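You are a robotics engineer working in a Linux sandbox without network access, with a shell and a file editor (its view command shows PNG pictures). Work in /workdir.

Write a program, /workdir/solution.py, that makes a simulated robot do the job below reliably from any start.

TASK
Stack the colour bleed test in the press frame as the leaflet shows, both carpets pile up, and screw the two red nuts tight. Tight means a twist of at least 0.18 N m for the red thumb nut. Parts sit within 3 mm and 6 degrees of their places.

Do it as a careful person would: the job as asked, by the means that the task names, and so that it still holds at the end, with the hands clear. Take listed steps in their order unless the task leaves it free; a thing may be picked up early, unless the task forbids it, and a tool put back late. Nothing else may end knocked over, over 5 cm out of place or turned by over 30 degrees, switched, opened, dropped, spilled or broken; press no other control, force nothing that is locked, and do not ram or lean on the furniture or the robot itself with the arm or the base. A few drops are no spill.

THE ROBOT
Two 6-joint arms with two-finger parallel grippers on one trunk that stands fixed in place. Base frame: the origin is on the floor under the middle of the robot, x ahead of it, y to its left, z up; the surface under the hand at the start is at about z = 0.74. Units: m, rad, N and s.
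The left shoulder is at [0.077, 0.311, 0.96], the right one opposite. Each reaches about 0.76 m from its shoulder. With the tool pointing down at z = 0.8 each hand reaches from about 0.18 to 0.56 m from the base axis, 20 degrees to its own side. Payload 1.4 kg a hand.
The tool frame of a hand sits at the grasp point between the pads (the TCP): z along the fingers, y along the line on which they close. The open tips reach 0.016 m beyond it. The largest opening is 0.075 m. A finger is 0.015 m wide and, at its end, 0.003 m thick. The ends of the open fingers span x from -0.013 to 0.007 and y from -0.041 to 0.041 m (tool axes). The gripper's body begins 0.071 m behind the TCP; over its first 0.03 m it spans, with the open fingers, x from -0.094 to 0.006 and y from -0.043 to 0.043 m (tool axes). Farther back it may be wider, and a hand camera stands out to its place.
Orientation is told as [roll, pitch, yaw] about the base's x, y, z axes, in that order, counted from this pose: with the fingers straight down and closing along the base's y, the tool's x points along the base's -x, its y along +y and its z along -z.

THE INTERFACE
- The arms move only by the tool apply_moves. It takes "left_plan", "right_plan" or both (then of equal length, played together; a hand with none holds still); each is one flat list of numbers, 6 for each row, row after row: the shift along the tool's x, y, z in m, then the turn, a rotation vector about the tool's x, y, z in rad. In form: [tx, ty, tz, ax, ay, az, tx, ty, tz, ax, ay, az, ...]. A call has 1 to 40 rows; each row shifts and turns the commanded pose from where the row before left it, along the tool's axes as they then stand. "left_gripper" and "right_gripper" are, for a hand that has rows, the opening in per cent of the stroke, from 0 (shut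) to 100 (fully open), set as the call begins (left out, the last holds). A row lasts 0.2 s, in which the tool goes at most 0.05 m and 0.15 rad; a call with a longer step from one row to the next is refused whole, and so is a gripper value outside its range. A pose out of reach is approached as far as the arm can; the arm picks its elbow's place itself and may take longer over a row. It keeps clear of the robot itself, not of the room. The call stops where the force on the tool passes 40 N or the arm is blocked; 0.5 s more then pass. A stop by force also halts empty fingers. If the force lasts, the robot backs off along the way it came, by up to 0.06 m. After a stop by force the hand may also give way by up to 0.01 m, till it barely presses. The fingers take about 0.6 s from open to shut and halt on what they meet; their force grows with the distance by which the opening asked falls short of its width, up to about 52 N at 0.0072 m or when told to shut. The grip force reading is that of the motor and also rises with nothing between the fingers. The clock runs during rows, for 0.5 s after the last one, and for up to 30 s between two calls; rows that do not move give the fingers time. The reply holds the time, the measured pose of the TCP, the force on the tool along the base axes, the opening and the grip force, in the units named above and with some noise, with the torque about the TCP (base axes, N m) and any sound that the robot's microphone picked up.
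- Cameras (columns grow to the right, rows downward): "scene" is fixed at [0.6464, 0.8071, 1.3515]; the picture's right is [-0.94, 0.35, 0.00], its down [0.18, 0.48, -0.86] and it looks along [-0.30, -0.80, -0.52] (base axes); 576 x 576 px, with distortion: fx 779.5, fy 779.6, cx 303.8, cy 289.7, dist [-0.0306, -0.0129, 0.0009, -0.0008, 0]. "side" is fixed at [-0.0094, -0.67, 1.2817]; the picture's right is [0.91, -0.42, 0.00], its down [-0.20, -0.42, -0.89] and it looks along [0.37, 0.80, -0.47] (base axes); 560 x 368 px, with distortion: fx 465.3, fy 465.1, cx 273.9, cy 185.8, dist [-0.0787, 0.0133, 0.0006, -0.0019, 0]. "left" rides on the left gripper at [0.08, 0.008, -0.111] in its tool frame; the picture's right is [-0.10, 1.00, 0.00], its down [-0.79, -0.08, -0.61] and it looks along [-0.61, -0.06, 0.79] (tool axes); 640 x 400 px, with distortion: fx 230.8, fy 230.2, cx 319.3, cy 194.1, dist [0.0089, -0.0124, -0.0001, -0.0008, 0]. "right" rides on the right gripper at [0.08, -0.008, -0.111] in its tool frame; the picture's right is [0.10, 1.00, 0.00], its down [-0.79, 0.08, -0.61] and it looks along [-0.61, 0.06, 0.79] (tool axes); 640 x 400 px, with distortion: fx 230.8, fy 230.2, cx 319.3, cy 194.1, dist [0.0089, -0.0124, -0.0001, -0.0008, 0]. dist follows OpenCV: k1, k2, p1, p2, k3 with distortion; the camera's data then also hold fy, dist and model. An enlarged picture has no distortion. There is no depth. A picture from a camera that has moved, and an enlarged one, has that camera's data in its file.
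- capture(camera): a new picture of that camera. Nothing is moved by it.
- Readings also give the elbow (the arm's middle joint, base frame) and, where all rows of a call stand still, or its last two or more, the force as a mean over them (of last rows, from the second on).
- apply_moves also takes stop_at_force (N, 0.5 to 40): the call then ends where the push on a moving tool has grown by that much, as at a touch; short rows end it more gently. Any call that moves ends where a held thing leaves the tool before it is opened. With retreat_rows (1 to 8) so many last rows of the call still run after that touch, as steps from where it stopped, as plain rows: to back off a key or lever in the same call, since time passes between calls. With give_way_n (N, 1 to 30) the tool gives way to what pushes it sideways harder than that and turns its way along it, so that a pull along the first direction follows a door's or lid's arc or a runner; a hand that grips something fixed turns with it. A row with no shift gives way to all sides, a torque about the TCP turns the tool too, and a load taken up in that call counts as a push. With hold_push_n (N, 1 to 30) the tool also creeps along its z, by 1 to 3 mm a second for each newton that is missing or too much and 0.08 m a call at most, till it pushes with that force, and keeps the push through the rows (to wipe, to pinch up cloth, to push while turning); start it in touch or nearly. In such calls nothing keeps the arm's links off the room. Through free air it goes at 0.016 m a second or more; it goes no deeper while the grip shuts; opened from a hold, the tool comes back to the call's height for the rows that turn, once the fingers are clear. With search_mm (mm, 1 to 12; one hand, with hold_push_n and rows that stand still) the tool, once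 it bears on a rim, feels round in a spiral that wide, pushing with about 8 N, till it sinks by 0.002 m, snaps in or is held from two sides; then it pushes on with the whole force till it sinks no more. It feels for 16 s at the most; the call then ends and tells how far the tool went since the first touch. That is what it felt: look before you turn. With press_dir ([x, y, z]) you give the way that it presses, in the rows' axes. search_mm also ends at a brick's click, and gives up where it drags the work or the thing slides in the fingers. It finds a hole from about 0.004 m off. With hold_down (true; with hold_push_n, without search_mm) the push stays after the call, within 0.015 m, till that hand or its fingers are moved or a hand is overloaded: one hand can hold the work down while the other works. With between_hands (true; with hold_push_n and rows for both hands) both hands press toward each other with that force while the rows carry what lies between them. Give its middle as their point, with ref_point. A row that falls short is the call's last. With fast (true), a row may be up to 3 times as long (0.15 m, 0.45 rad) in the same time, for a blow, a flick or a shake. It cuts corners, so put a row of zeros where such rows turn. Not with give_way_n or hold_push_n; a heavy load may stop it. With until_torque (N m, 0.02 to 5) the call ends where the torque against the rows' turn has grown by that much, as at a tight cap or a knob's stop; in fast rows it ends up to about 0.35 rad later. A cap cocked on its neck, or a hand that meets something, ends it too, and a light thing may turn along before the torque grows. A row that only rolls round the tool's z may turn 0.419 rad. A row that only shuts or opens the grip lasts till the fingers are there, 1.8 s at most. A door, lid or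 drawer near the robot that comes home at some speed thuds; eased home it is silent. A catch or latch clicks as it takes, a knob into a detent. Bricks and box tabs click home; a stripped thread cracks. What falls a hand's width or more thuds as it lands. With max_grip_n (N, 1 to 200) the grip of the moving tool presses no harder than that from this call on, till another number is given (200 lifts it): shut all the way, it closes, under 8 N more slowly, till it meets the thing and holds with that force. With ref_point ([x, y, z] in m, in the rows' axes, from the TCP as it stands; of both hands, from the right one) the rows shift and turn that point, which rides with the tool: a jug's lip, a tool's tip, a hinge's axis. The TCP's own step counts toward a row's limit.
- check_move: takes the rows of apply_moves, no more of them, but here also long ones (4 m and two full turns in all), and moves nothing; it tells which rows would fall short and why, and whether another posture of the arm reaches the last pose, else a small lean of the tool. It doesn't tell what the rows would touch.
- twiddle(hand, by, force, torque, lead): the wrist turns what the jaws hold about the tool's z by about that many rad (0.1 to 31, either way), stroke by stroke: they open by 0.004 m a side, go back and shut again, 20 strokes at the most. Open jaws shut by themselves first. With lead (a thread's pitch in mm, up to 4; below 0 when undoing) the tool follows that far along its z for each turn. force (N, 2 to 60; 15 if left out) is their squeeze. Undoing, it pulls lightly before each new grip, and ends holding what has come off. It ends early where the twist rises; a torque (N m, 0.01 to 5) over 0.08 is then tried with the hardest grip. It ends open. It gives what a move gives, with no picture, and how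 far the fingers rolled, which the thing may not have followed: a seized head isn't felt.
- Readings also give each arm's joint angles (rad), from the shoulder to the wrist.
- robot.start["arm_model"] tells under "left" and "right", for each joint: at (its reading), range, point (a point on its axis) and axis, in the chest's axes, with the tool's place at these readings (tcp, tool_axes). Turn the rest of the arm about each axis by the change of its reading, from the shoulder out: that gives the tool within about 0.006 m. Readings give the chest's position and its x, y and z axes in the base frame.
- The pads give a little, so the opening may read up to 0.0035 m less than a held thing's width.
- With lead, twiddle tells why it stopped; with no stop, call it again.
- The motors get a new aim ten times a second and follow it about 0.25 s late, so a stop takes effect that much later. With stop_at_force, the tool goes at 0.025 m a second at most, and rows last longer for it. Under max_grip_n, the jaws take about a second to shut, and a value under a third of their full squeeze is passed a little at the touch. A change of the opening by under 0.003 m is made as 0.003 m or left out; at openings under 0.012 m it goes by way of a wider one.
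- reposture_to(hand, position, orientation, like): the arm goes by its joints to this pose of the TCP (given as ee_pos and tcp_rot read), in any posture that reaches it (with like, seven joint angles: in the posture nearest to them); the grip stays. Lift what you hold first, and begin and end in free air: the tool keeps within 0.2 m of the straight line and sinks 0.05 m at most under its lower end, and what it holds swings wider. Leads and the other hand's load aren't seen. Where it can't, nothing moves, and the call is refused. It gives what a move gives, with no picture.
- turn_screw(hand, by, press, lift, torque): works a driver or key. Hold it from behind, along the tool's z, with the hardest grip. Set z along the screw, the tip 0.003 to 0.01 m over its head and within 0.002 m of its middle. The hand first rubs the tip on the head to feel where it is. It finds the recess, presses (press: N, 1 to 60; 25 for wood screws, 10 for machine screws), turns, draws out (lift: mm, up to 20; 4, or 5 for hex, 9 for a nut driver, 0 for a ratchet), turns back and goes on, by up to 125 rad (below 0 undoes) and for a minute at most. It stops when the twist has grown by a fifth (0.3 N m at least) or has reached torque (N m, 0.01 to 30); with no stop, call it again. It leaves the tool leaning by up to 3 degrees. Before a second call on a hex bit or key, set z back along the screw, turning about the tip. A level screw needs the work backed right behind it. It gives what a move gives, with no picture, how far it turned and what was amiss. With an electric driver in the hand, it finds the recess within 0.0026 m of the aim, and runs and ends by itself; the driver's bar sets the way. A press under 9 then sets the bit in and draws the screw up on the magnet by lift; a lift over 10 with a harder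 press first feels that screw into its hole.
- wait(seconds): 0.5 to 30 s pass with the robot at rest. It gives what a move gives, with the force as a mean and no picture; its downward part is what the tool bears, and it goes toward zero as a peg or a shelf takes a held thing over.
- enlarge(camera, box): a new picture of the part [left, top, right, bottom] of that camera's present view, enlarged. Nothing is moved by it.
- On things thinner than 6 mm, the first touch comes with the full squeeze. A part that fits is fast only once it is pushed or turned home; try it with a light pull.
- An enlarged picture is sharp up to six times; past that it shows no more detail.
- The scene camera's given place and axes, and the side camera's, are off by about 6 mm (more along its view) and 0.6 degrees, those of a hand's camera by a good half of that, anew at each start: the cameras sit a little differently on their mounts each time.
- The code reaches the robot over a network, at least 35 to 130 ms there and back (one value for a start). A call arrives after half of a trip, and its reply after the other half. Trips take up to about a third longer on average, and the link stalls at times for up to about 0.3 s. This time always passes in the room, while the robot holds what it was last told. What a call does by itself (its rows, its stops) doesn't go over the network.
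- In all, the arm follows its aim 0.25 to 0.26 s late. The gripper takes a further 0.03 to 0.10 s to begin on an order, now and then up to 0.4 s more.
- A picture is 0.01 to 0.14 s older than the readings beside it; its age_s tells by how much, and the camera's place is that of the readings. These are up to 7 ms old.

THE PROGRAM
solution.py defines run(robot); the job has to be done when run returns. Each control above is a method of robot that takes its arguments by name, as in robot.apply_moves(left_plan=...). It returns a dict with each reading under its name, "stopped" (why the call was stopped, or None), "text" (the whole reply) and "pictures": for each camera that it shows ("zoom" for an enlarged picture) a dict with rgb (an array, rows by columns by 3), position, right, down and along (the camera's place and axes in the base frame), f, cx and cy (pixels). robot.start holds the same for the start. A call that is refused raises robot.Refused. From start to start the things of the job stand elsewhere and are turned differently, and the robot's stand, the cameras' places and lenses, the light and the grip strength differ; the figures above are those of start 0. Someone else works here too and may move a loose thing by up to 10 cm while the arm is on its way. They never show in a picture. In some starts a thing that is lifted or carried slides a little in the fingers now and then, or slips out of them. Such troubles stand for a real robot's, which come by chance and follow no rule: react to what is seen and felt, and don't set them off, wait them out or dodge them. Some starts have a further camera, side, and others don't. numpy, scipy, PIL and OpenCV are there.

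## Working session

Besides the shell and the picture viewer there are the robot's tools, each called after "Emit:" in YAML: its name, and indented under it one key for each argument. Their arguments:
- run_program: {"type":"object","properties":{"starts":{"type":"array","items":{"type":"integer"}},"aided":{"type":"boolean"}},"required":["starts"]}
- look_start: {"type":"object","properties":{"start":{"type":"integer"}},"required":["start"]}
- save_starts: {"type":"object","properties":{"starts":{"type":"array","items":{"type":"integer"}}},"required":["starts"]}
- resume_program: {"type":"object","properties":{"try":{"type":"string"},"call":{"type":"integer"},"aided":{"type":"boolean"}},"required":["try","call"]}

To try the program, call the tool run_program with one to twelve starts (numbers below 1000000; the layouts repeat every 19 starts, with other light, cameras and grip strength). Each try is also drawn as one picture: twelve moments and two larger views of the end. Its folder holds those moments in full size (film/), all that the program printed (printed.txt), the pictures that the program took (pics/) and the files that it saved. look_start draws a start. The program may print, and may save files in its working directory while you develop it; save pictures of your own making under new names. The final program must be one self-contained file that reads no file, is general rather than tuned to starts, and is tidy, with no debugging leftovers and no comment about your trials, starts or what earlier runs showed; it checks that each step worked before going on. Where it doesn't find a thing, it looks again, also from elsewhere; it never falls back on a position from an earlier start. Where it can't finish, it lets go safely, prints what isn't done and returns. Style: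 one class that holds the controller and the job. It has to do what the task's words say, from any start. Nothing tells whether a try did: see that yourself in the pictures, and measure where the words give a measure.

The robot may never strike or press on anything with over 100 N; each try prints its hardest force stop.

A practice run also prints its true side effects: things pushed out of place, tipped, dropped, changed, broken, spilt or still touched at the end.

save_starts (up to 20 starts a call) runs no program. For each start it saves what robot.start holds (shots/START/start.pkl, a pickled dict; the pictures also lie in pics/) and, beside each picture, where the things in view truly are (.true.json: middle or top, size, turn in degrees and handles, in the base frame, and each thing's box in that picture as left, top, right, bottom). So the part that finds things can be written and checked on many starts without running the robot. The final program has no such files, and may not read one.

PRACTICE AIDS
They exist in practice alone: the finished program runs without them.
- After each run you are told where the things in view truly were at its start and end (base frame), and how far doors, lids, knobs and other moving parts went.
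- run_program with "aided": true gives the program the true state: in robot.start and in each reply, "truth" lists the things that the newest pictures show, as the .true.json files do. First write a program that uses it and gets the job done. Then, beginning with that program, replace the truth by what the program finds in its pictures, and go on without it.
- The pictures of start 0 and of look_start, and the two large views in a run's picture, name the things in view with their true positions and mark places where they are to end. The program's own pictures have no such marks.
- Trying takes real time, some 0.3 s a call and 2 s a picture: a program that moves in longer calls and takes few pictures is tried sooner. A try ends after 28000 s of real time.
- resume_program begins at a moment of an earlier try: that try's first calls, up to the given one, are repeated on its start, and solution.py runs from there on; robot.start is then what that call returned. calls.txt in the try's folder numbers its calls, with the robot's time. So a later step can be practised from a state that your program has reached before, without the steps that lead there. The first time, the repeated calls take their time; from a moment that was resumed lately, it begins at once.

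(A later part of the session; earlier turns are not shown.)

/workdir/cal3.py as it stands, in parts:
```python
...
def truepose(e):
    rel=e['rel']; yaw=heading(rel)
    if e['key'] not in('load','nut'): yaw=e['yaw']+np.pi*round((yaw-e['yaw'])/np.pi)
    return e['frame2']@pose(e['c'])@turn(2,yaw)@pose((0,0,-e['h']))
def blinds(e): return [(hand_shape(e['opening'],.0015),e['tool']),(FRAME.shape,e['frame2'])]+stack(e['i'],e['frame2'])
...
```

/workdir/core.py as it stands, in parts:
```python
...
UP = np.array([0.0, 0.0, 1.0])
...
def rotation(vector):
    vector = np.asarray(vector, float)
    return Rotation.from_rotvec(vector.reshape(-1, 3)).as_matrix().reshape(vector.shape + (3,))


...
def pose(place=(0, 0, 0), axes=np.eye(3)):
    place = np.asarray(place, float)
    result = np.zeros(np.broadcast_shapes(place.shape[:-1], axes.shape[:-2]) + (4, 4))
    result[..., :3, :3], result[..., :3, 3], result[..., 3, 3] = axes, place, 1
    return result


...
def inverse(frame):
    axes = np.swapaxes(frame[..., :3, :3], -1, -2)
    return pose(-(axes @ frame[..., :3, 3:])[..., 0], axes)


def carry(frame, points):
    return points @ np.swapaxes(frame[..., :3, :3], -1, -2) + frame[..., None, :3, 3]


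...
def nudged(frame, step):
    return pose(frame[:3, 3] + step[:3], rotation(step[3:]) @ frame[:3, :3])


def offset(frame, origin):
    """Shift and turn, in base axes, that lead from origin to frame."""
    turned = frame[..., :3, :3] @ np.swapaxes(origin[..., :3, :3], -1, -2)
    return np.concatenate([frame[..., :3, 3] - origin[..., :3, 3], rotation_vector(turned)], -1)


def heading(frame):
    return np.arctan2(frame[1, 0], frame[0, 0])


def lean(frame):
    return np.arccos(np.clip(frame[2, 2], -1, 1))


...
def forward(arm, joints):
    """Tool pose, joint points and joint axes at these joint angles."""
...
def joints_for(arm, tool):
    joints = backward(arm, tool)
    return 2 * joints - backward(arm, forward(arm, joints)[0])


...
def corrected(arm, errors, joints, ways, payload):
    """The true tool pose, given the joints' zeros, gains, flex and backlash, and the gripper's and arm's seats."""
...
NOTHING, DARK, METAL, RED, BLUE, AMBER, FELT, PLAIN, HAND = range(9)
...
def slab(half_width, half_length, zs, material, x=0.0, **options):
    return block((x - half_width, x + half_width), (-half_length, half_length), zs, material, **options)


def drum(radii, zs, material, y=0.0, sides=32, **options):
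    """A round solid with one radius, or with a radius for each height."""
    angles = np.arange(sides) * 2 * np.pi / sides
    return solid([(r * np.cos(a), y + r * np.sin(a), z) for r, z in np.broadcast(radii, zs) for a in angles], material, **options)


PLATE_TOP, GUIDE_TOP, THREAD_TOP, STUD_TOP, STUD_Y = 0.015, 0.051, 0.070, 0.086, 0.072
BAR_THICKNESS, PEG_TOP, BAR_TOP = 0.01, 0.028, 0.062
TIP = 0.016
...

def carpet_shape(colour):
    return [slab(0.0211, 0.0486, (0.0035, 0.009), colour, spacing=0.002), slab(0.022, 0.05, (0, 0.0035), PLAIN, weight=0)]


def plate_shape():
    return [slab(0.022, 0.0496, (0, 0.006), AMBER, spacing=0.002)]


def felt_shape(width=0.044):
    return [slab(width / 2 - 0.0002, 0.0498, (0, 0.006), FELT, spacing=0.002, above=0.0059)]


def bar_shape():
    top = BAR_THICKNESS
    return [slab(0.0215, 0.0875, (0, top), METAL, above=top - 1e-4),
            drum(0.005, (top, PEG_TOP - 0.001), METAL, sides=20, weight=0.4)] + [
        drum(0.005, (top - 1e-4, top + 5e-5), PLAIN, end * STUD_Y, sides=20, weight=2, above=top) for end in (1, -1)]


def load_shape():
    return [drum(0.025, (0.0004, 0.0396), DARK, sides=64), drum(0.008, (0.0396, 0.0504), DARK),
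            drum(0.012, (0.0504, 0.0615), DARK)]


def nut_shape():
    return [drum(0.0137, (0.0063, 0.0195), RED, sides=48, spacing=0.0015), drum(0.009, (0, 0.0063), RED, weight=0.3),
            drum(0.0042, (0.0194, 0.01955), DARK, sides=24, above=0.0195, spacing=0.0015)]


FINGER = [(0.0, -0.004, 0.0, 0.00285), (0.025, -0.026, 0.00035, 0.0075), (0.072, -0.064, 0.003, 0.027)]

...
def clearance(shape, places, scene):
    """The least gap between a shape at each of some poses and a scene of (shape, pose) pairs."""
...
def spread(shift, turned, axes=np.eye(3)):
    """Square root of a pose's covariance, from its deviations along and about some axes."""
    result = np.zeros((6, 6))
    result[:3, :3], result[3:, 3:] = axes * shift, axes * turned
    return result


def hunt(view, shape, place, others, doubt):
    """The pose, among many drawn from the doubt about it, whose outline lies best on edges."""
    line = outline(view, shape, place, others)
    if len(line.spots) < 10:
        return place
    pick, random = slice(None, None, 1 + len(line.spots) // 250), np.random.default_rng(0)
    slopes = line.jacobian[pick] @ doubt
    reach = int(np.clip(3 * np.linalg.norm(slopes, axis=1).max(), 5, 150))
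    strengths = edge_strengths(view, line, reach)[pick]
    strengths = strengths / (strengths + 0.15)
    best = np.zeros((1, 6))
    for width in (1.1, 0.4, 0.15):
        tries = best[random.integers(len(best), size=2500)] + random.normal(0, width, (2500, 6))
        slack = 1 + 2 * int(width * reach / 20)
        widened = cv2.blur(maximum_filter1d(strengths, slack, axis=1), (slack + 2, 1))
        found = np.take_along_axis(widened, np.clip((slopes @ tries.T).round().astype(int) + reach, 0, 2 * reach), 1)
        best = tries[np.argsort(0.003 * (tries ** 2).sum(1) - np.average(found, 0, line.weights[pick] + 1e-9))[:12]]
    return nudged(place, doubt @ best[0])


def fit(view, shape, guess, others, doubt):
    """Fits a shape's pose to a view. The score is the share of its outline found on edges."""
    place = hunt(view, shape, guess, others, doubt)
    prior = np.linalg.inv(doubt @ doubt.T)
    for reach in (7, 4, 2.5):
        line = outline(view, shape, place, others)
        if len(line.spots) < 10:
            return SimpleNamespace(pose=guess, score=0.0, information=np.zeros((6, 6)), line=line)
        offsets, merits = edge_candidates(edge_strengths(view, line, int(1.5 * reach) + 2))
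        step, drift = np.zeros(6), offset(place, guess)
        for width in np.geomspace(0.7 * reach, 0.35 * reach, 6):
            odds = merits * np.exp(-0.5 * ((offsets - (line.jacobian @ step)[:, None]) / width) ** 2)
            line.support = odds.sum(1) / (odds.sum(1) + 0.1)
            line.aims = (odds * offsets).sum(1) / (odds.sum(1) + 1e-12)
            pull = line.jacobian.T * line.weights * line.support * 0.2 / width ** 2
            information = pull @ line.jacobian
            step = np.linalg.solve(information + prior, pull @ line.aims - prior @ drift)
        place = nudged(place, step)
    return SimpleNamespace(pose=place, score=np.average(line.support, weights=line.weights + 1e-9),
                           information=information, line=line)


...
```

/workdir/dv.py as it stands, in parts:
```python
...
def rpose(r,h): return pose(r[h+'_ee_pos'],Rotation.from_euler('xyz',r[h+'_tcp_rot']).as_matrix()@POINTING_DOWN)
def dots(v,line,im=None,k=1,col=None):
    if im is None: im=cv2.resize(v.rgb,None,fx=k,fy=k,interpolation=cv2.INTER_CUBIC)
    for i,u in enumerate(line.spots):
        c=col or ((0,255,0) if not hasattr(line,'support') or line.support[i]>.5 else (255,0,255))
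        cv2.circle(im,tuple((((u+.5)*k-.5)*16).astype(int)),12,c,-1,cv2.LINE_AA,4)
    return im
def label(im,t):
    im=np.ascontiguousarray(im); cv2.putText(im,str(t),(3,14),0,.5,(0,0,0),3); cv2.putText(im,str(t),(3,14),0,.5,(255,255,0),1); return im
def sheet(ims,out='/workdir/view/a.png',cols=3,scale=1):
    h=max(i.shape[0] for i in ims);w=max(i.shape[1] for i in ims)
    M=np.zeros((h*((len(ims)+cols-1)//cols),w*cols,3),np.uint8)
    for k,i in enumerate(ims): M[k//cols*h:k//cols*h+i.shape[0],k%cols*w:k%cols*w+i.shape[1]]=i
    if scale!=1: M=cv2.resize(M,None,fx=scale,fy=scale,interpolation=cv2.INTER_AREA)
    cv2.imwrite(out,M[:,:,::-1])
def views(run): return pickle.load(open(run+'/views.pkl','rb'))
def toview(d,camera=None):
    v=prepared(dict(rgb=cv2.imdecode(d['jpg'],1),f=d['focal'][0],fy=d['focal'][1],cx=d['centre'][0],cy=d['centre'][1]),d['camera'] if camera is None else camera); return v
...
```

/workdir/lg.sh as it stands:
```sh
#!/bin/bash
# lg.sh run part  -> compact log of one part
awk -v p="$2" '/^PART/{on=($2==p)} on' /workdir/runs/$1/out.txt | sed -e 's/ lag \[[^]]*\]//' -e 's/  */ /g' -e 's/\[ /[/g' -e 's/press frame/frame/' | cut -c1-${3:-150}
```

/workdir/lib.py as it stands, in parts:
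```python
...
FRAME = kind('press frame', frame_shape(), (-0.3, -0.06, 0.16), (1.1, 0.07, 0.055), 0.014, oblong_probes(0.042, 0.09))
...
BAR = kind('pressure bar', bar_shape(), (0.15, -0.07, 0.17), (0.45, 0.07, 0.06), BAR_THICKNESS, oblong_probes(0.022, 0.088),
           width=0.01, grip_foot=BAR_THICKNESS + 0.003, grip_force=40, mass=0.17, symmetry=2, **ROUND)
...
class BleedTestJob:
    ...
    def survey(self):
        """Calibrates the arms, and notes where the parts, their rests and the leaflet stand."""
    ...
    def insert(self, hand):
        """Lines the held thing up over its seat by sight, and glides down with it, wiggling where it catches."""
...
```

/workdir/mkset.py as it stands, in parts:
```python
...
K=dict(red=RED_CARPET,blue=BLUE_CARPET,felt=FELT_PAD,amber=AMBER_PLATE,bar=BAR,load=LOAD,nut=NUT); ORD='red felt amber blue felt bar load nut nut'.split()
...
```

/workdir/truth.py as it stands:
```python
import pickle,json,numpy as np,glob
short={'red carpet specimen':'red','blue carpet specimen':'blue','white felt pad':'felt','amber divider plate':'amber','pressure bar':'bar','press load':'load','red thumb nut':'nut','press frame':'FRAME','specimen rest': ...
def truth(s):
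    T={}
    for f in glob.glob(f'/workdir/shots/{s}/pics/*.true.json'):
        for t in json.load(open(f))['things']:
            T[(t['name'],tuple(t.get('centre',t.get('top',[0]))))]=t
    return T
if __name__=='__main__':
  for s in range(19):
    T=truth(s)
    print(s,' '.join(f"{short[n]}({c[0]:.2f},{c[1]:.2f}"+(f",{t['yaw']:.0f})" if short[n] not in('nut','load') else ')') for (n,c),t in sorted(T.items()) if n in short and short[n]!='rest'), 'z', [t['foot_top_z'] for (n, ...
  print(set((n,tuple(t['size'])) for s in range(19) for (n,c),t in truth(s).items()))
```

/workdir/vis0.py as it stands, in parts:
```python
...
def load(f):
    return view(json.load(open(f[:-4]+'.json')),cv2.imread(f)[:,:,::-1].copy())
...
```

```bash
cd /workdir; python - <<'E'
s=open('core.py').read()
a=s.index('def carpet_shape'); b=s.index('FINGER = [')
s=s[:a]+'''def carpet_shape(colour):
    return [slab(0.021, 0.0487, (0.0035, 0.0083), colour, spacing=0.002), slab(0.022, 0.05, (0, 0.003), PLAIN, weight=0)]


def plate_shape():
    return [slab(0.0218, 0.0496, (0.0006, 0.0059), AMBER, spacing=0.002)]


def felt_shape(width=0.044):
    return [slab(width / 2, 0.05, (0, 0.0057), FELT, spacing=0.002)]


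def bar_shape():
    top = BAR_THICKNESS - 0.0001
    return [slab(0.0219, 0.0879, (0.0006, top), METAL), drum(0.005, (top, 0.0272), METAL, sides=20, weight=0.4)] + [
        drum(0.0048, (top - 1e-4, top + 5e-5), DARK, end * STUD_Y, sides=20, weight=2, above=top) for end in (1, -1)]


def load_shape():
    return [drum(0.0248, (0.0008, 0.0402), DARK, sides=64), drum(0.008, (0.0402, 0.0512), DARK),
            drum(0.0117, (0.0512, 0.0616), DARK)]


def nut_shape():
    return [drum(0.0138, (0.008, 0.0198), RED, sides=48, spacing=0.0015), drum(0.0084, (0.0007, 0.008), RED),
            drum(0.0044, (0.0197, 0.01985), DARK, sides=24, above=0.0198, spacing=0.0015)]


'''+s[b:]
s=s.replace("BAR_THICKNESS, PEG_TOP, BAR_TOP = 0.01, 0.028, 0.062","BAR_THICKNESS, BAR_TOP = 0.01, 0.062")
open('core.py','w').write(s)
E
cat core.py job_*.py > lib.py
cat > ev1.py <<'E'
from cal3 import *
rng=np.random.default_rng(0); R={}
for e in S:
    if e['fscore']<.7 or e['tilt']>90: continue
    P=truepose(e); v=toview(e); shape=felt_shape(e['opening']+.0003) if e['key']=='felt' else K[e['key']].shape; T=e['tool'][:3,:3]
    g=nudged(P,np.r_[T@[rng.normal(0,.001),0,0]+[0,0,rng.uniform(-.001,.006)],T@[0,rng.normal(0,.02),0]])
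    f=fit(v,shape,g,blinds(e),spread([.003,.0007,.004],[.003,.06,.008],T))
    m=inverse(e['frame2'])@f.pose@pose((0,0,e['h'])); d=(m[:3,3]-e['c'])*1e3
    ax=(inverse(e['frame2'])@e['tool'])[:3,1]; ax[2]=0; ax/=np.linalg.norm(ax); fw=np.cross(ax,UP)
    cov=np.linalg.inv(f.information+np.linalg.inv(np.square(np.diag([.003,.003,.004,.06,.06,.06]))))
    R.setdefault(e['key'],[]).append([d@ax,d@fw,d[2],np.degrees(lean(m))-e['tilt'],np.degrees(offset(f.pose,P)[5]),f.score])
    if np.abs(d).max()>1.5 or abs(R[e['key']][-1][3])>2: print(e['run'][9:],e['n'],e['key'],e['tilt'],np.round(R[e['key']][-1],1))
for k,r in R.items(): print(k,len(r),'mean',np.mean(r,0).round(2),'sd',np.std(r,0).round(2))
E
python ev1.py
```

```text
start1 257 felt 1 [ 0.7 -2.2  1.1  0.5  0.3  0.8]
start1 298 felt 2 [ 0.1 -0.3  5.2  5.8  0.2  0.7]
start1 314 felt 8 [ 0.4 -1.7 -0.3  1.1 -0.3  0.7]
start1 318 felt 0 [ 0.4 -6.2  1.4  5.  -0.1  0.6]
start1 362 felt 1 [ 1.  -2.4  9.2  9.3  0.1  0.6]
start1 366 felt 3 [ 0.3 -1.9  0.5  0.9  0.1  0.7]
start1 382 felt 8 [ 0.7 -0.6  1.7 -1.8  0.   0.8]
start11 222 felt 1 [-0.3 -2.8  3.9  0.4  0.6  0.8]
start15 267 felt 0 [0.1 1.1 4.9 6.5 0.1 0.8]
start3 192 amber 1 [-0.4 -1.7  2.1 -0.2  0.   0.8]
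start3 259 felt 0 [ 0.2 -0.1  3.3  4.9  0.1  0.7]
start3 373 load 3 [-0.6 -0.8  0.4 -2.4 -0.   0.9]
start3 414 nut 2 [-0.1 -3.1  2.3 -0.7 -0.   0.7]
start3 430 nut 2 [ 0.2 -3.1  2.7 -0.7  0.   0.7]
start3 434 nut 4 [ 0.3 -1.9  1.  -2.   0.   0.8]
start4 156 felt 1 [-0.6 -1.6  5.9  4.8 -0.1  0.8]
start4 198 amber 1 [ 0.  -0.9  1.5  0.8 -0.   0.8]
start6 253 felt 1 [-0.6 -1.5  1.7 -0.1  0.3  0.8]
start7 303 felt 3 [ 0.7 -1.8  4.5  1.1  0.1  0.6]
start7 307 felt 4 [ 0.1 -3.7  2.  -1.8  0.1  0.7]
start7 344 felt 2 [-0.2 -0.9 -1.8  2.2 -0.4  0.8]
start7 347 felt 3 [-0.  -1.9  6.8 -0.3  0.2  0.7]
start7 388 felt 2 [-0.6 -1.8  0.6  0.5  0.2  0.7]
start7 391 felt 2 [ 0.9 -4.1  6.9 -0.4  0.3  0.7]
start7 395 felt 3 [-0.   0.7 -0.7 -2.4 -0.   0.8]
start7 452 felt 2 [-0.3 -2.5  2.5 -1.2  0.4  0.8]
start7 489 felt 2 [-0.5 -6.2  4.3 -0.9  0.1  0.7]
start7 497 felt 2 [-0.3 -2.2  2.6 -0.1  0.   0.8]
start8 151 felt 1 [-0.3 -2.   2.   0.8  0.2  0.8]
start8 253 felt 1 [ 0.8 -3.1  2.9  0.2  0.1  0.8]
start8 265 felt 1 [ 1.  -1.9  1.8 -0.6  0.3  0.7]
start8 269 felt 1 [-0.5 -4.   4.5  0.5  0.3  0.8]
start8 302 felt 1 [-0.2 -1.7  2.2 -0.9 -0.2  0.8]
start8 306 felt 1 [-0.  -3.   4.   0.2  0.2  0.8]
start8 434 nut 1 [ 0.5 -2.7  1.5 -0.6 -0.   0.6]
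start8 438 nut 1 [ 0.1 -2.1  1.6 -0.1 -0.   0.8]
red 24 mean [-0.01 -0.28  0.24 -0.07 -0.05  0.8 ] sd [0.24 0.45 0.51 0.42 0.16 0.02]
felt 82 mean [-0.01 -0.91  1.1   0.26  0.06  0.79] sd [0.38 1.42 2.03 1.84 0.21 0.07]
amber 16 mean [-0.03 -0.03  0.12 -0.02  0.02  0.85] sd [0.27 0.73 0.89 0.39 0.17 0.01]
blue 16 mean [ 0.03 -0.11 -0.02 -0.13 -0.09  0.81] sd [0.19 0.35 0.43 0.52 0.21 0.01]
bar 25 mean [ 0.06 -0.08  0.16 -0.59  0.13  0.84] sd [0.44 0.48 0.35 0.43 0.4  0.02]
load 4 mean [-0.32 -0.56  0.47 -1.71 -0.01  0.89] sd [0.33 0.31 0.13 0.51 0.01 0.01]
nut 10 mean [ 0.22 -1.42  1.1  -0.31  0.    0.78] sd [0.25 1.23 0.89 0.84 0.02 0.06]
```

```bash
cd /workdir; cat > ev1.py <<'E'
from cal3 import *
def evaluate(keys=None,verbose=True,seed=0,show=False):
  rng=np.random.default_rng(seed); R={}; ims=[]; t0=time.time()
  for e in S:
    if e['fscore']<.7 or e['tilt']>90 or (keys and e['key'] not in keys): continue
    if e['key']=='felt' and e['opening']>.042: continue
    P=truepose(e); v=e.setdefault('v',toview(e)); shape=lib.felt_shape(e['opening']+.0003) if e['key']=='felt' else K[e['key']].shape; T=e['tool'][:3,:3]
    g=nudged(P,np.r_[T@[rng.normal(0,.001),0,0]+[0,0,rng.uniform(-.001,.006)],T@[0,rng.normal(0,.02),0]])
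    f=lib.fit(v,shape,g,blinds(e),spread([.003,.0007,.004],[.003,.06,.008],T))
    m=inverse(e['frame2'])@f.pose@pose((0,0,e['h'])); d=(m[:3,3]-e['c'])*1e3
    ax=(inverse(e['frame2'])@e['tool'])[:3,1]; ax[2]=0; ax/=np.linalg.norm(ax); fw=np.cross(ax,UP)
    R.setdefault(e['key'],[]).append([d@ax,d@fw,d[2],np.degrees(lean(m))-e['tilt'],np.degrees(offset(f.pose,P)[5]),f.score])
    if np.abs(d).max()>1.5 or abs(R[e['key']][-1][3])>2:
        f0=lib.fit(v,shape,P,blinds(e),spread([.0005]*3,[.003,.01+.02*e['tilt'],.004],T))
        if verbose: print(e['run'][9:],e['n'],e['key'],e['tilt'],np.round(R[e['key']][-1][:5],1),'%.2f true %.2f'%(f.score,f0.score))
        ims.append(label(dots(v,f.line,dots(v,f0.line,col=(0,0,255))),e['n']))
  for k,r in R.items(): print(k,len(r),'mean',np.mean(r,0).round(2),'sd',np.std(r,0).round(2),'bad',int((np.abs(np.array(r)[:,:3]).max(1)>1.5).sum()))
  print('time',round(time.time()-t0,1))
  return ims
if __name__=='__main__': evaluate(sys.argv[1:])
E
python - <<'E'
s=open('/workdir/core.py').read()
a=s.index("    best = np.zeros((1, 6))"); b=s.index("def fit(")
s=s[:a]+'''    best = np.zeros((1, 6))
    for width, keep in zip(np.geomspace(1.1, 0.06, 6), (100, 60, 40, 20, 10, 1)):
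        tries = np.vstack([best, best[random.integers(len(best), size=3000)] + random.normal(0, width, (3000, 6))])
        slack = 1 + 2 * int(width * reach / 15)
        widened = cv2.blur(maximum_filter1d(strengths, slack, axis=1), (slack + 2, 1))
        found = np.take_along_axis(widened, np.clip((slopes @ tries.T).round().astype(int) + reach, 0, 2 * reach), 1)
        best = tries[np.argsort(0.003 * (tries ** 2).sum(1) - np.average(found, 0, line.weights[pick] + 1e-9))[:keep]]
    return nudged(place, doubt @ best[0])


'''+s[b:]
open('/workdir/core.py','w').write(s)
E
cat core.py job_*.py > lib.py; python ev1.py felt amber nut
```

```text
start1 257 felt 1 [ 0.7 -2.   1.   0.5  0.3] 0.72 true 0.74
start1 366 felt 3 [ 0.1 -6.5  2.   3.1 -0.3] 0.69 true 0.71
start1 382 felt 8 [ 0.7 -0.6  1.9 -1.7  0. ] 0.79 true 0.69
start15 146 felt 0 [-0.4  0.2  9.  11.8  0. ] 0.69 true 0.80
start15 263 felt 0 [0.5 0.7 5.8 6.6 0.1] 0.74 true 0.82
start15 267 felt 0 [0.1 1.1 4.8 6.5 0.1] 0.77 true 0.81
start3 192 amber 1 [-0.4 -1.7  2.1 -0.1  0. ] 0.83 true 0.80
start3 414 nut 2 [-0.1 -2.8  2.1 -0.9 -0. ] 0.73 true 0.63
start3 430 nut 2 [ 0.1 -2.7  2.4 -1.2  0. ] 0.73 true 0.63
start3 434 nut 4 [ 0.4 -2.2  1.3 -1.9  0. ] 0.78 true 0.73
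start4 156 felt 1 [-0.6 -1.6  5.9  4.8 -0.1] 0.77 true 0.84
start4 198 amber 1 [ 0.  -1.   1.5  0.6 -0. ] 0.84 true 0.83
start6 253 felt 1 [-0.6 -1.5  1.8 -0.   0.4] 0.83 true 0.79
start7 303 felt 3 [ 0.7 -3.3  5.   2.9  0.1] 0.44 true 0.75
start7 489 felt 2 [-0.5 -6.2  4.3 -0.9  0.1] 0.69 true 0.81
start7 497 felt 2 [-0.3 -2.1  2.5 -0.2  0. ] 0.81 true 0.75
start7 509 felt 2 [-0.2 -1.6  1.3 -0.4  0.3] 0.78 true 0.76
start7 514 felt 1 [-0.5 -3.1  3.3  0.4  0.4] 0.81 true 0.76
start8 151 felt 1 [-0.3 -1.9  2.   0.8  0.2] 0.81 true 0.83
start8 253 felt 1 [ 0.8 -3.1  2.9  0.2  0.1] 0.81 true 0.76
start8 265 felt 1 [ 1.  -2.   1.9 -0.6  0.3] 0.73 true 0.65
start8 269 felt 1 [-0.5 -4.   4.5  0.5  0.2] 0.78 true 0.77
start8 302 felt 1 [-0.1 -1.7  2.2 -0.9 -0.2] 0.78 true 0.80
start8 306 felt 1 [-0.  -3.1  4.   0.3  0.2] 0.79 true 0.77
start8 434 nut 1 [ 0.6 -2.2  1.  -0.1 -0. ] 0.65 true 0.61
start8 438 nut 1 [ 0.1 -2.1  1.6 -0.5 -0. ] 0.76 true 0.75
start9 246 felt 15 [ 0.1 -1.5  0.5 -1.3  0.3] 0.81 true 0.81
felt 64 mean [-0.05 -0.83  1.14  0.38  0.06  0.81] sd [0.37 1.47 1.92 2.07 0.21 0.06] bad 20
amber 16 mean [-0.04 -0.06  0.15 -0.04  0.02  0.85] sd [0.27 0.73 0.89 0.36 0.17 0.01] bad 2
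nut 10 mean [ 0.21 -1.43  1.05 -0.33  0.    0.78] sd [0.26 1.03 0.76 0.87 0.02 0.06] bad 5
time 7.4
```

```bash
cd /workdir; python - <<'E'
from ev1 import *
ims=evaluate(['felt','amber','nut'],verbose=False)
sheet([ims[i] for i in (4,6,14,21)],cols=2,scale=1.2)
E
```

```text
felt 64 mean [-0.05 -0.83  1.14  0.38  0.06  0.81] sd [0.37 1.47 1.92 2.07 0.21 0.06] bad 20
amber 16 mean [-0.04 -0.06  0.15 -0.04  0.02  0.85] sd [0.27 0.73 0.89 0.36 0.17 0.01] bad 2
nut 10 mean [ 0.21 -1.43  1.05 -0.33  0.    0.78] sd [0.26 1.03 0.76 0.87 0.02 0.06] bad 5
time 9.6
```

View /workdir/view/a.png

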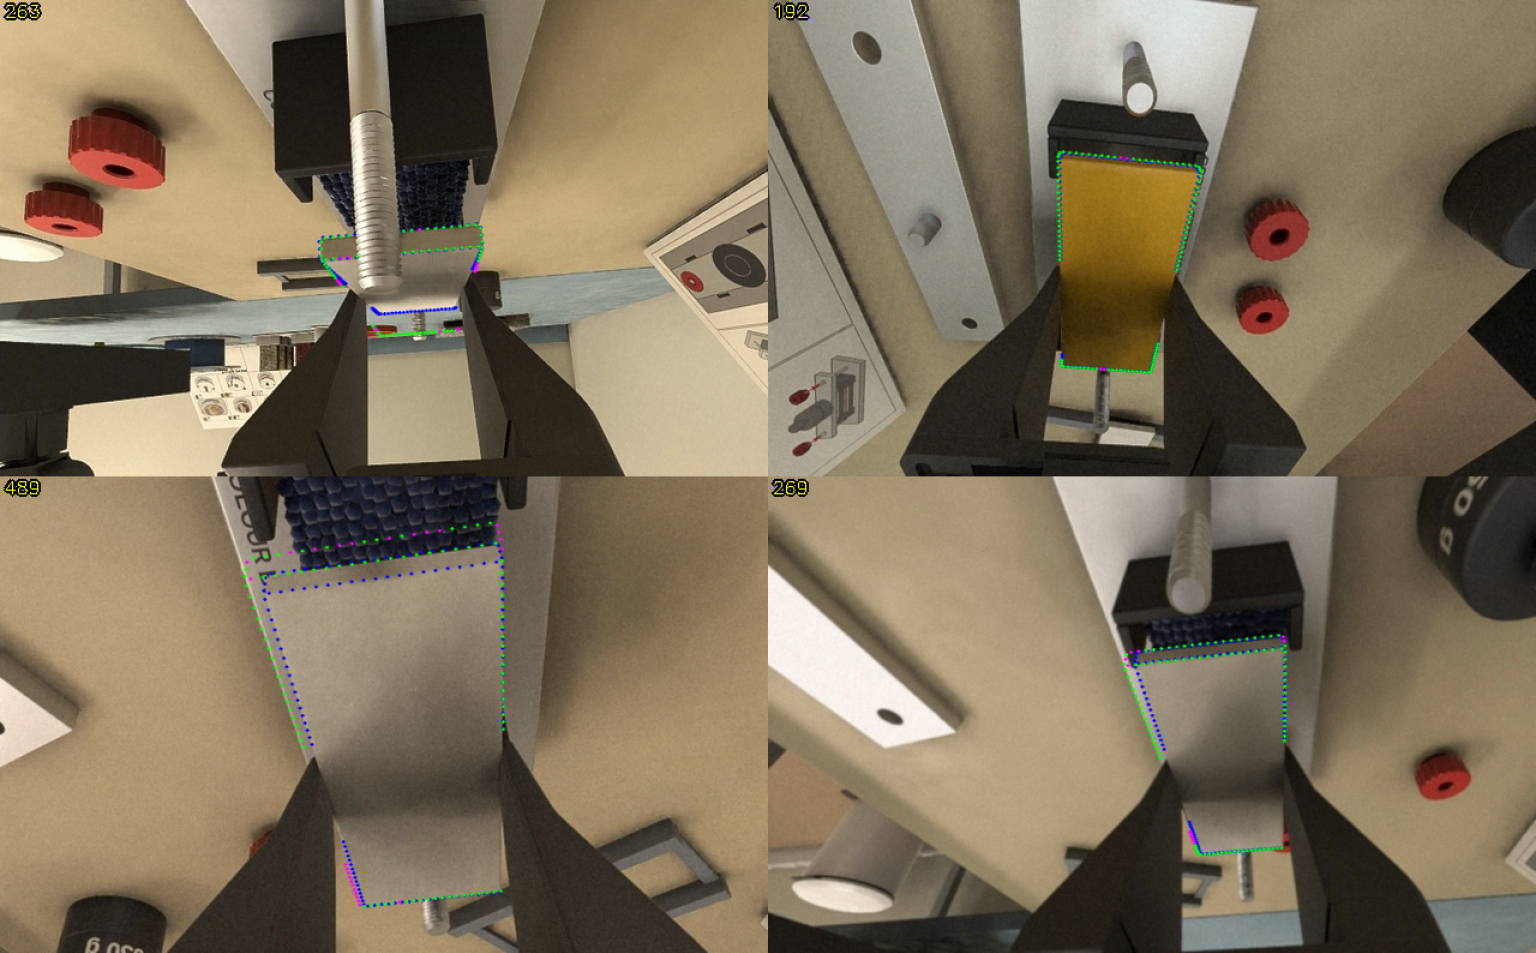

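```bash
cd /workdir; ./lg.sh 023_start4 5 260 | head -22; ./lg.sh 023_start12 5 260 | head -16; python - <<'E'
from dv import *
for run,a,b in (('runs/023_start4',0,0),('runs/023_start12',0,0)):
    L=pickle.load(open(run+'/log.pkl','rb')); V=views(run); n0=[d['n'] for d in V if d['tag']==5 and 'grip' in d][0]
    for n in range(n0-3,n0+4):
        name,k,r=L[n-1]; h='left' if 'left_plan' in k or k.get('camera')=='left' else 'right'
        print(n,name,len(k.get(h+'_plan',[]))//6,r.get('t'),r.get(h+'_ee_pos'),r.get(h+'_tcp_rot'),r.get(h+'_gripper_width'),r.get(h+'_grasp_force'),[(t['centre'],t['yaw'],t['tilt']) for t in r.get('truth',[]) if t['name'] in('pressure bar','press frame')])
E
```

```text
PART 5 pressure bar 275 381.2
 PICK right cost 1.8 yaw -20 tilt -19 shift [0.0056 -0.0032 0.0291]
 fit 279 pressure bar 0.89 158 [-0.3 0.4 0.3 -0. -0. -27.7]
 step 280 err [2.9 0.3 0.4 3. -3.6 3.7] F [0.7, -0.5, 0.2]
 fit 282 pressure bar 0.88 145 [0.5 0.4 -0. -0. -0. -0.5]
 step 283 err [-0.3 0.4 1.2 4.4 -4.4 2.6] F [-0.5, -0.2, 0.9]
 step 284 err [-0.6 0.4 -0.7 0.3 -1.8 -3. ] F [-0.2, 0.1, 1.4]
 step 285 err [-0.7 0.1 0.7 0.3 -1.8 -3.4] F [-0.2, -0.3, 1.1]
 squeeze 286 0.0092 37.5
 fit 289 pressure bar 0.88 101 [0.5 -0.5 -0.9 -0.4 0.1 0.1]
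 fit 289 pressure bar 0.89 100 [0.7 -0.3 -1.3 -5.4 -12.9 -1.5]
 TRUTH lifted pressure bar true [-173. 53. 38.] -82.0 0 mine-true [-0.7 0. -2. ] yaw -81.4 tilt 1.3
 fit 292 frame 0.51 184 [0.2 -0. -0.6 -2.8 7. -2.3]
 REGROUP 292 Trouble('the frame is not seen in its place')
 fit 297 frame 0.50 185 [-0.7 1. -1.2 -2.7 6.9 0.2]
 REGROUP 297 Trouble('the frame is not seen in its place')
 !! 300 apply_moves None ["right hand out of reach, approached as far as the arm can: row 9 (row 9: the arm would meet the robot's body; short by 0.004 m and 0.0 rad)"]
 REGROUP 300 Trouble('the right hand was stopped on its way')
 !! 303 apply_moves None ["right hand out of reach, approached as far as the arm can: row 3 (row 3: the arm would meet the robot's body; short by 0.017 m and 0.017 rad)"]
 REGROUP 303 Trouble('the right hand was stopped on its way')
 !! 306 apply_moves None ["right hand out of reach, approached as far as the arm can: row 3 (row 3: the arm would meet the robot's body; short by 0.019 m and 0.017 rad)"]
 REGROUP 306 Trouble('the right hand was stopped on its way')
PART 5 pressure bar 299 387.8
 PICK left cost 2.3 yaw 1 tilt -19 shift [0.0062 0.0017 0.0291]
 fit 302 pressure bar 0.88 29 [-0.1 -2.3 1. 0. -0. -23.9]
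 step 303 err [0.1 -0.2 1.5 -1. 2.7 9.1] F [-0.6, 0.4, 0.1]
 fit 305 pressure bar 0.90 13 [-0.2 -0.1 -0.1 -0. 0. 0.6]
 step 306 err [1. -1.5 0.5 -5. -0.4 7.9] F [-1.2, 1.6, 1.5]
 step 307 err [-0.6 -1.2 0.8 -1.6 -0.9 -3.7] F [0.4, 0.0, -0.8]
 step 308 err [-1.4 0.8 -1.1 3.1 4.7 -4.6] F [-0.8, 1.7, 0.8]
 squeeze 309 0.0093 35.0
 fit 312 pressure bar 0.86 17 [1. -0.2 0.4 -2.4 0. -11.6]
 fit 312 pressure bar 0.89 18 [2.1 -0.2 -0.2 -0.4 5.3 -1.6]
 TRUTH lifted pressure bar true [-182. 16. 41.] 74.0 0 mine-true [-0.7 -1.9 -0.3] yaw -106.1 tilt 0.5
 fit 315 frame 0.21 110 [-8.7 2.5 4.6 7.5 -0.6 -0.4]
 REGROUP 315 Trouble('the frame is not seen in its place')
 fit 323 frame 0.18 109 [-8.6 2.1 5.9 5. -2.4 -5.9]
 REGROUP 323 Trouble('the frame is not seen in its place')
286 apply_moves 1 401.5 [0.2113, 0.0864, 0.7721] [0.023, 0.347, -0.391] 0.0092 37.5 [([0.212, 0.079, 0.754], -82.0, 0), ([0.385, 0.025, 0.783], -90.0, 0)]
287 apply_moves 6 403.3 [0.2115, 0.0839, 0.7962] [0.012, 0.348, -0.394] 0.0092 37.1 [([0.212, 0.078, 0.777], -82.0, 0), ([0.385, 0.025, 0.783], -90.0, 0)]
288 wait 0 404.4 [0.2117, 0.0838, 0.7961] [0.012, 0.348, -0.394] 0.0092 37.2 [([0.212, 0.078, 0.778], -82.0, 0), ([0.385, 0.025, 0.783], -90.0, 0)]
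289 enlarge 0 None None None None None [([0.212, 0.078, 0.778], -82.0, 0), ([0.385, 0.025, 0.783], -90.0, 0)]
290 apply_moves 28 412.2 [0.3762, 0.0282, 0.8807] [-0.042, 0.333, 2.572] 0.0092 32.9 [([0.385, 0.02, 0.86], 67.0, 2), ([0.385, 0.025, 0.783], -90.0, 0)]
291 wait 0 413.3 [0.3762, 0.0283, 0.8808] [-0.043, 0.333, 2.571] 0.0092 33.4 [([0.385, 0.021, 0.86], 67.0, 2), ([0.385, 0.025, 0.783], -90.0, 0)]
292 enlarge 0 None None None None None [([0.385, 0.021, 0.86], 67.0, 2), ([0.385, 0.025, 0.783], -90.0, 0)]
309 apply_moves 1 402.9 [0.1946, -0.0244, 0.7696] [-0.086, 0.333, -0.03] 0.0093 35.0 [([0.203, -0.009, 0.754], 74.0, 0), ([0.385, -0.025, 0.783], -90.0, 0)]
310 apply_moves 6 404.6 [0.1947, -0.0238, 0.7975] [-0.084, 0.332, -0.026] 0.0093 35.0 [([0.203, -0.009, 0.781], 74.0, 0), ([0.385, -0.025, 0.783], -90.0, 0)]
311 wait 0 405.7 [0.2567, -0.4077, 0.9785] [-0.016, -0.068, -0.305] 0.0574 0.1 [([0.203, -0.009, 0.781], 74.0, 0), ([0.385, -0.025, 0.783], -90.0, 0)]
312 enlarge 0 None None None None None [([0.203, -0.009, 0.781], 74.0, 0), ([0.385, -0.025, 0.783], -90.0, 0)]
313 apply_moves 27 413.7 [0.3621, -0.0407, 0.8784] [0.085, 0.318, -2.839] 0.0092 35.3 [([0.38, -0.024, 0.858], -31.0, 3), ([0.41, -0.024, 0.783], -107.0, 0)]
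314 wait 0 414.7 [0.2566, -0.4078, 0.9786] [-0.016, -0.068, -0.305] 0.0574 0.2 [([0.38, -0.024, 0.859], -31.0, 3), ([0.41, -0.024, 0.783], -107.0, 0)]
315 enlarge 0 None None None None None [([0.38, -0.024, 0.859], -31.0, 3), ([0.41, -0.024, 0.783], -107.0, 0)]
```

```bash
cd /workdir; python - <<'E'
import sys,pickle,numpy as np
sys.path.insert(0,'runs/023_start4')
from dv import *
run='runs/023_start4'
L=pickle.load(open(run+'/log.pkl','rb')); V=views(run); d=[d for d in V if d['n']==289][0]
name,k,r=L[289]; rows=np.array(k['right_plan']).reshape(-1,6); T=rpose(L[287][2],'right'); out=[]
for row in rows:
    T=T@pose(row[:3],rotation(row[3:])); out.append(T)
st=pickle.load(open(run+'/p4.pkl','rb')); h=st['hands'][1]
for T in out[::2]:
    t=corrected(h.arm,h.errors,joints_for(h.arm,T),h.ways,.17); b=t@d['grip2']
    print(T[:3,3].round(3),b[:3,3].round(3),'%.0f %.0f'%(np.degrees(heading(b)),np.degrees(lean(b))),carry(b,np.array([[0,.088,0],[0,-.088,0]]))[:,2].round(3),clearance(BAR.shape,b[None],[(FRAME.shape,st['frame'])]).round(3))
E
```

```text
[0.212 0.083 0.802] [0.203 0.076 0.769] -171 1 [0.77  0.768] [0.05]
[0.214 0.075 0.809] [0.207 0.068 0.776] -163 2 [0.776 0.776] [0.05]
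[0.219 0.063 0.809] [0.214 0.057 0.776] -150 7 [0.775 0.777] [0.05]
[0.227 0.052 0.809] [0.224 0.046 0.776] -136 10 [0.777 0.776] [0.031]
[0.238 0.041 0.81 ] [0.235 0.036 0.778] -123 13 [0.781 0.775] [0.027]
[0.251 0.031 0.812] [0.249 0.027 0.78 ] -108 16 [0.787 0.773] [0.018]
[0.267 0.023 0.816] [0.265 0.019 0.784] -94 17 [0.795 0.773] [0.002]
[0.283 0.017 0.821] [0.282 0.013 0.789] -80 17 [0.803 0.775] [0.012]
[0.301 0.012 0.828] [0.3   0.01  0.796] -66 16 [0.812 0.779] [0.015]
[0.319 0.011 0.837] [0.317 0.008 0.804] -52 15 [0.821 0.786] [0.011]
[0.336 0.012 0.847] [0.335 0.008 0.813] -39 12 [0.83  0.797] [0.006]
[0.353 0.015 0.858] [0.351 0.011 0.824] -26 9 [0.837 0.811] [0.01]
[0.367 0.02  0.87 ] [0.366 0.015 0.835] -13 5 [0.842 0.828] [0.004]
[0.378 0.026 0.88 ] [0.377 0.02  0.845] -2 1 [0.846 0.844] [0.019]
```

```bash
cd /workdir; grep -n "^12[0-1]\|^11[6-9]" runs/023_start12/calls.txt | cut -c1-200; ./lg.sh 023_start12 0 220 | head -30; python - <<'E'
from dv import *
run='runs/023_start12'
L=pickle.load(open(run+'/log.pkl','rb'))
for n in range(117,123):
    name,k,r=L[n-1]; h='left'
    print(n,name,len(k.get(h+'_plan',[]))//6,r.get('t'),r.get(h+'_ee_pos'),r.get(h+'_tcp_rot'),r.get(h+'_joint angles'),r.get('left_elbow'),r.get('left_force'))
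st=pickle.load(open(run+'/survey.pkl','rb')); a=st['hands'][0].arm; print(a.points,a.limits,a.tool)
E
```

```text
116:116 154.2 s apply_moves
117:117 156.0 s apply_moves
118:118 157.0 s wait
119:119 157.1 s enlarge
120:120 164.6 s apply_moves
121:121 166.2 s apply_moves
PART 0 red carpet 106 132.9
 PICK left cost 2.5 yaw -56 tilt -14 shift [-0. -0.0131 0.0162]
 fit 109 red carpet 0.77 140 [-2.3 1.9 1. -0.1 -0.1 51.6]
 step 110 err [0.6 -0.6 0.4 -4.8 -7.3 -15.4] F [-1.5, 0.5, 1.6]
 fit 112 red carpet 0.72 140 [0.5 1. 0. -0.1 -0.1 5. ]
 step 113 err [-0.2 0. 0.6 3.3 -1.8 -9.4] F [0.8, -0.3, 0.7]
 step 114 err [-0.3 0.7 -0.4 8. 3.6 -8.6] F [-0.2, 0.3, 0.9]
 step 115 err [0.7 0.1 0.3 1.4 0.9 1.4] F [1.3, -2.0, -1.7]
 squeeze 116 0.0435 14.1
 fit 119 red carpet 0.69 86 [-0. 0.3 -0.1 0.2 -0.4 0.4]
 fit 119 red carpet 0.75 85 [-0.1 0.3 -0.8 -25.4 -19.2 -1.5]
 TRUTH lifted red carpet true [-153. 183. 44.] -53.0 0 mine-true [1. -0.7 -0.8] yaw -53.3 tilt 1.3
 !! 120 apply_moves stopped in row 29 (left hand): the arm was blocked (forearm on something outside); the commanded pose is now the measured one ['the left forearm leant on something, up to 16 N', 'stops so far: 1', 'st
 step 121 err [8.4 -4.6 10. -11. -29.5 -3.9] F [-1.8, 0.5, 0.7]
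 step 122 err [7.9 -4.7 9.3 -13.4 -32.3 -1.3] F [6.2, -1.8, 1.1]
 step 123 err [5.1 -3.2 8. -11.7 -27.3 -2.4] F [3.1, -1.7, 1.4]
 step 124 err [1.2 -0.8 2.6 -4.4 -4.8 1. ] F [1.2, -1.8, 5.8]
 before release [35. 141. -17.2 -7.2 -0.3 1569.1]
 squeeze 126 0.0574 0.0
 PICK left cost 1.5 yaw 0 tilt 10 shift [0. 0.0018 0.017 ]
 fit 130 red carpet 0.78 146 [1.2 -0.2 0.4 0. 0.1 -0.4]
 step 131 err [2.4 -1. 5.6 -6.9 -11.1 3.4] F [-0.1, -0.9, 1.0]
 fit 133 red carpet 0.73 146 [-0.1 0.6 -0.1 0. 0.1 0.9]
 step 134 err [1.2 -0.9 1.3 -4.1 -6.9 0.2] F [0.5, -0.3, 0.9]
 step 135 err [-0. 0.4 -0.1 1.1 -4.1 0.7] F [-1.3, 1.0, 1.8]
 step 136 err [-0.9 0.6 0.9 3.1 -1.3 0.7] F [-0.6, -0.3, 3.0]
 squeeze 137 0.0435 14.8
 fit 140 red carpet 0.70 109 [0.1 0.1 -0.3 0.4 0.3 -1.2]
 fit 140 red carpet 0.72 109 [-0.1 0.1 -0.1 0.7 8.3 -1.4]
 TRUTH lifted red carpet true [31. 144. 28.] 0.0 1 mine-true [1.8 -0.9 -1. ] yaw -0.2 tilt 0.7
117 apply_moves 6 156.0 [0.2281, 0.1349, 0.7915] [-0.024, 0.192, -0.91] [0.796, 0.485, 0.0, 2.093, 0.759, 1.567, -0.112] [0.1599, 0.198, 1.1939] [0.3, -0.3, -1.0]
118 wait 0 157.0 [0.2281, 0.1349, 0.7915] [-0.024, 0.192, -0.91] [0.796, 0.485, 0.0, 2.093, 0.759, 1.567, -0.112] [0.1599, 0.198, 1.1939] [0.0, 0.8, -1.3]
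119 enlarge 0 None None None None None None
120 apply_moves 29 164.6 [0.4431, 0.1037, 0.7909] [-0.07, 0.197, 0.009] [0.38, 1.134, 0.0, 0.888, 1.274, 1.431, 0.386] [0.301, 0.203, 1.0709] [-0.4, -0.3, -0.6]
121 apply_moves 5 166.2 [0.4373, 0.1056, 0.7763] [-0.068, 0.202, 0.01] [0.382, 1.127, 0.0, 0.965, 1.21, 1.431, 0.387] [0.3, 0.2039, 1.0728] [-1.8, 0.5, 0.7]
122 apply_moves 2 167.3 [0.4365, 0.1055, 0.7671] [-0.07, 0.201, 0.012] [0.382, 1.136, 0.0, 0.986, 1.178, 1.429, 0.389] [0.301, 0.2029, 1.0711] [6.2, -1.8, 1.1]
[[ 0.06    0.3001  0.9189]
 [ 0.08    0.3     0.9598]
 [ 0.0799  0.3001  1.2238]
 [ 0.0199  0.3001  1.4689]
 [-0.0196  0.3001  1.5429]
 [ 0.0199  0.2648  1.5429]] [[-2.5831  3.0194]
 [-1.5359  2.0595]
 [ 0.0349  3.0543]
 [-1.5359  1.5359]
 [ 0.0349  3.1067]
 [-2.0595  2.0595]] [[ 1.     -0.0001 -0.0002  0.0638]
 [-0.0002  0.     -1.      0.1338]
 [ 0.0001  1.      0.      1.543 ]
 [ 0.      0.      0.      1.    ]]
```

```bash
cd /workdir; ls runs/023_start12/film | head -30; python - <<'E'
from dv import *
import truth
for s in range(19):
    print(s,[(c,t['yaw'],t['size']) for (n,c),t in truth.truth(s).items() if n=='leaflet'],end=' ')
    if s%2: print()
st=pickle.load(open('runs/023_start12/survey.pkl','rb')); print([(p[:3,3],np.degrees(heading(p))) for s,p in st['furniture']][:1], st['frame'][:3,3])
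a=st['hands'][0].arm; print(forward(a,np.array([0.38,1.134,0.888,1.274,1.431,0.386]))[1])
print([(n,c) for (n,c),t in truth.truth(12).items()])
E
```

```text
00_0s.png
01_25s.png
02_42s.png
03_71s.png
04_96s.png
05_124s.png
06_154s.png
07_196s.png
08_247s.png
09_310s.png
10_375s.png
11_458s.png
0 [] 1 [] 
2 [] 3 [((0.686, -0.093, 0.873), -92.0, [0.42, 0.193, 0.265])] 
4 [((0.626, 0.006, 0.873), -94.0, [0.42, 0.193, 0.265])] 5 [((0.635, -0.043, 0.873), -89.0, [0.42, 0.193, 0.265])] 
6 [] 7 [] 
8 [] 9 [((0.697, 0.025, 0.873), -93.0, [0.42, 0.193, 0.265])] 
10 [] 11 [] 
12 [((0.605, -0.02, 0.873), -90.0, [0.42, 0.193, 0.265])] 13 [] 
14 [((0.68, -0.081, 0.873), -98.0, [0.42, 0.193, 0.265])] 15 [] 
16 [((0.676, -0.031, 0.873), -87.0, [0.42, 0.193, 0.265])] 17 [((0.68, -0.021, 0.873), -99.0, [0.42, 0.193, 0.265])] 
18 [((0.642, 0.117, 0.873), -92.0, [0.42, 0.193, 0.265])] [(array([ 0.493, -0.024,  0.74 ]), np.float64(0.0))] [ 0.3666 -0.022   0.7417]
[[0.06   0.3001 0.9189]
 [0.0785 0.2926 0.9598]
 [0.3007 0.2039 1.0716]
 [0.5298 0.1124 1.0187]
 [0.5555 0.1021 0.9395]
 [0.5124 0.114  0.9111]]
[('red carpet specimen', (0.233, 0.156, 0.757)), ('white felt pad', (0.294, 0.199, 0.755)), ('amber divider plate', (0.454, -0.215, 0.755)), ('blue carpet specimen', (0.38, -0.229, 0.757)), ('white felt pad', (0.356, 0.242, 0.755)), ('pressure bar', (0.202, -0.009, 0.754)), ('press load', (0.298, -0.171, 0.771)), ('red thumb nut', (0.301, -0.092, 0.75)), ('red thumb nut', (0.199, -0.273, 0.75)), ('specimen rest', (0.417, -0.222, 0.746)), ('specimen rest', (0.294, 0.199, 0.746)), ('press frame', (0.385, -0.025, 0.783)), ('leaflet', (0.605, -0.02, 0.873)), ('blue tube plug', (0.306, 0.403, 0.747)), ('blue tube plug', (0.226, 0.403, 0.747))]
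```

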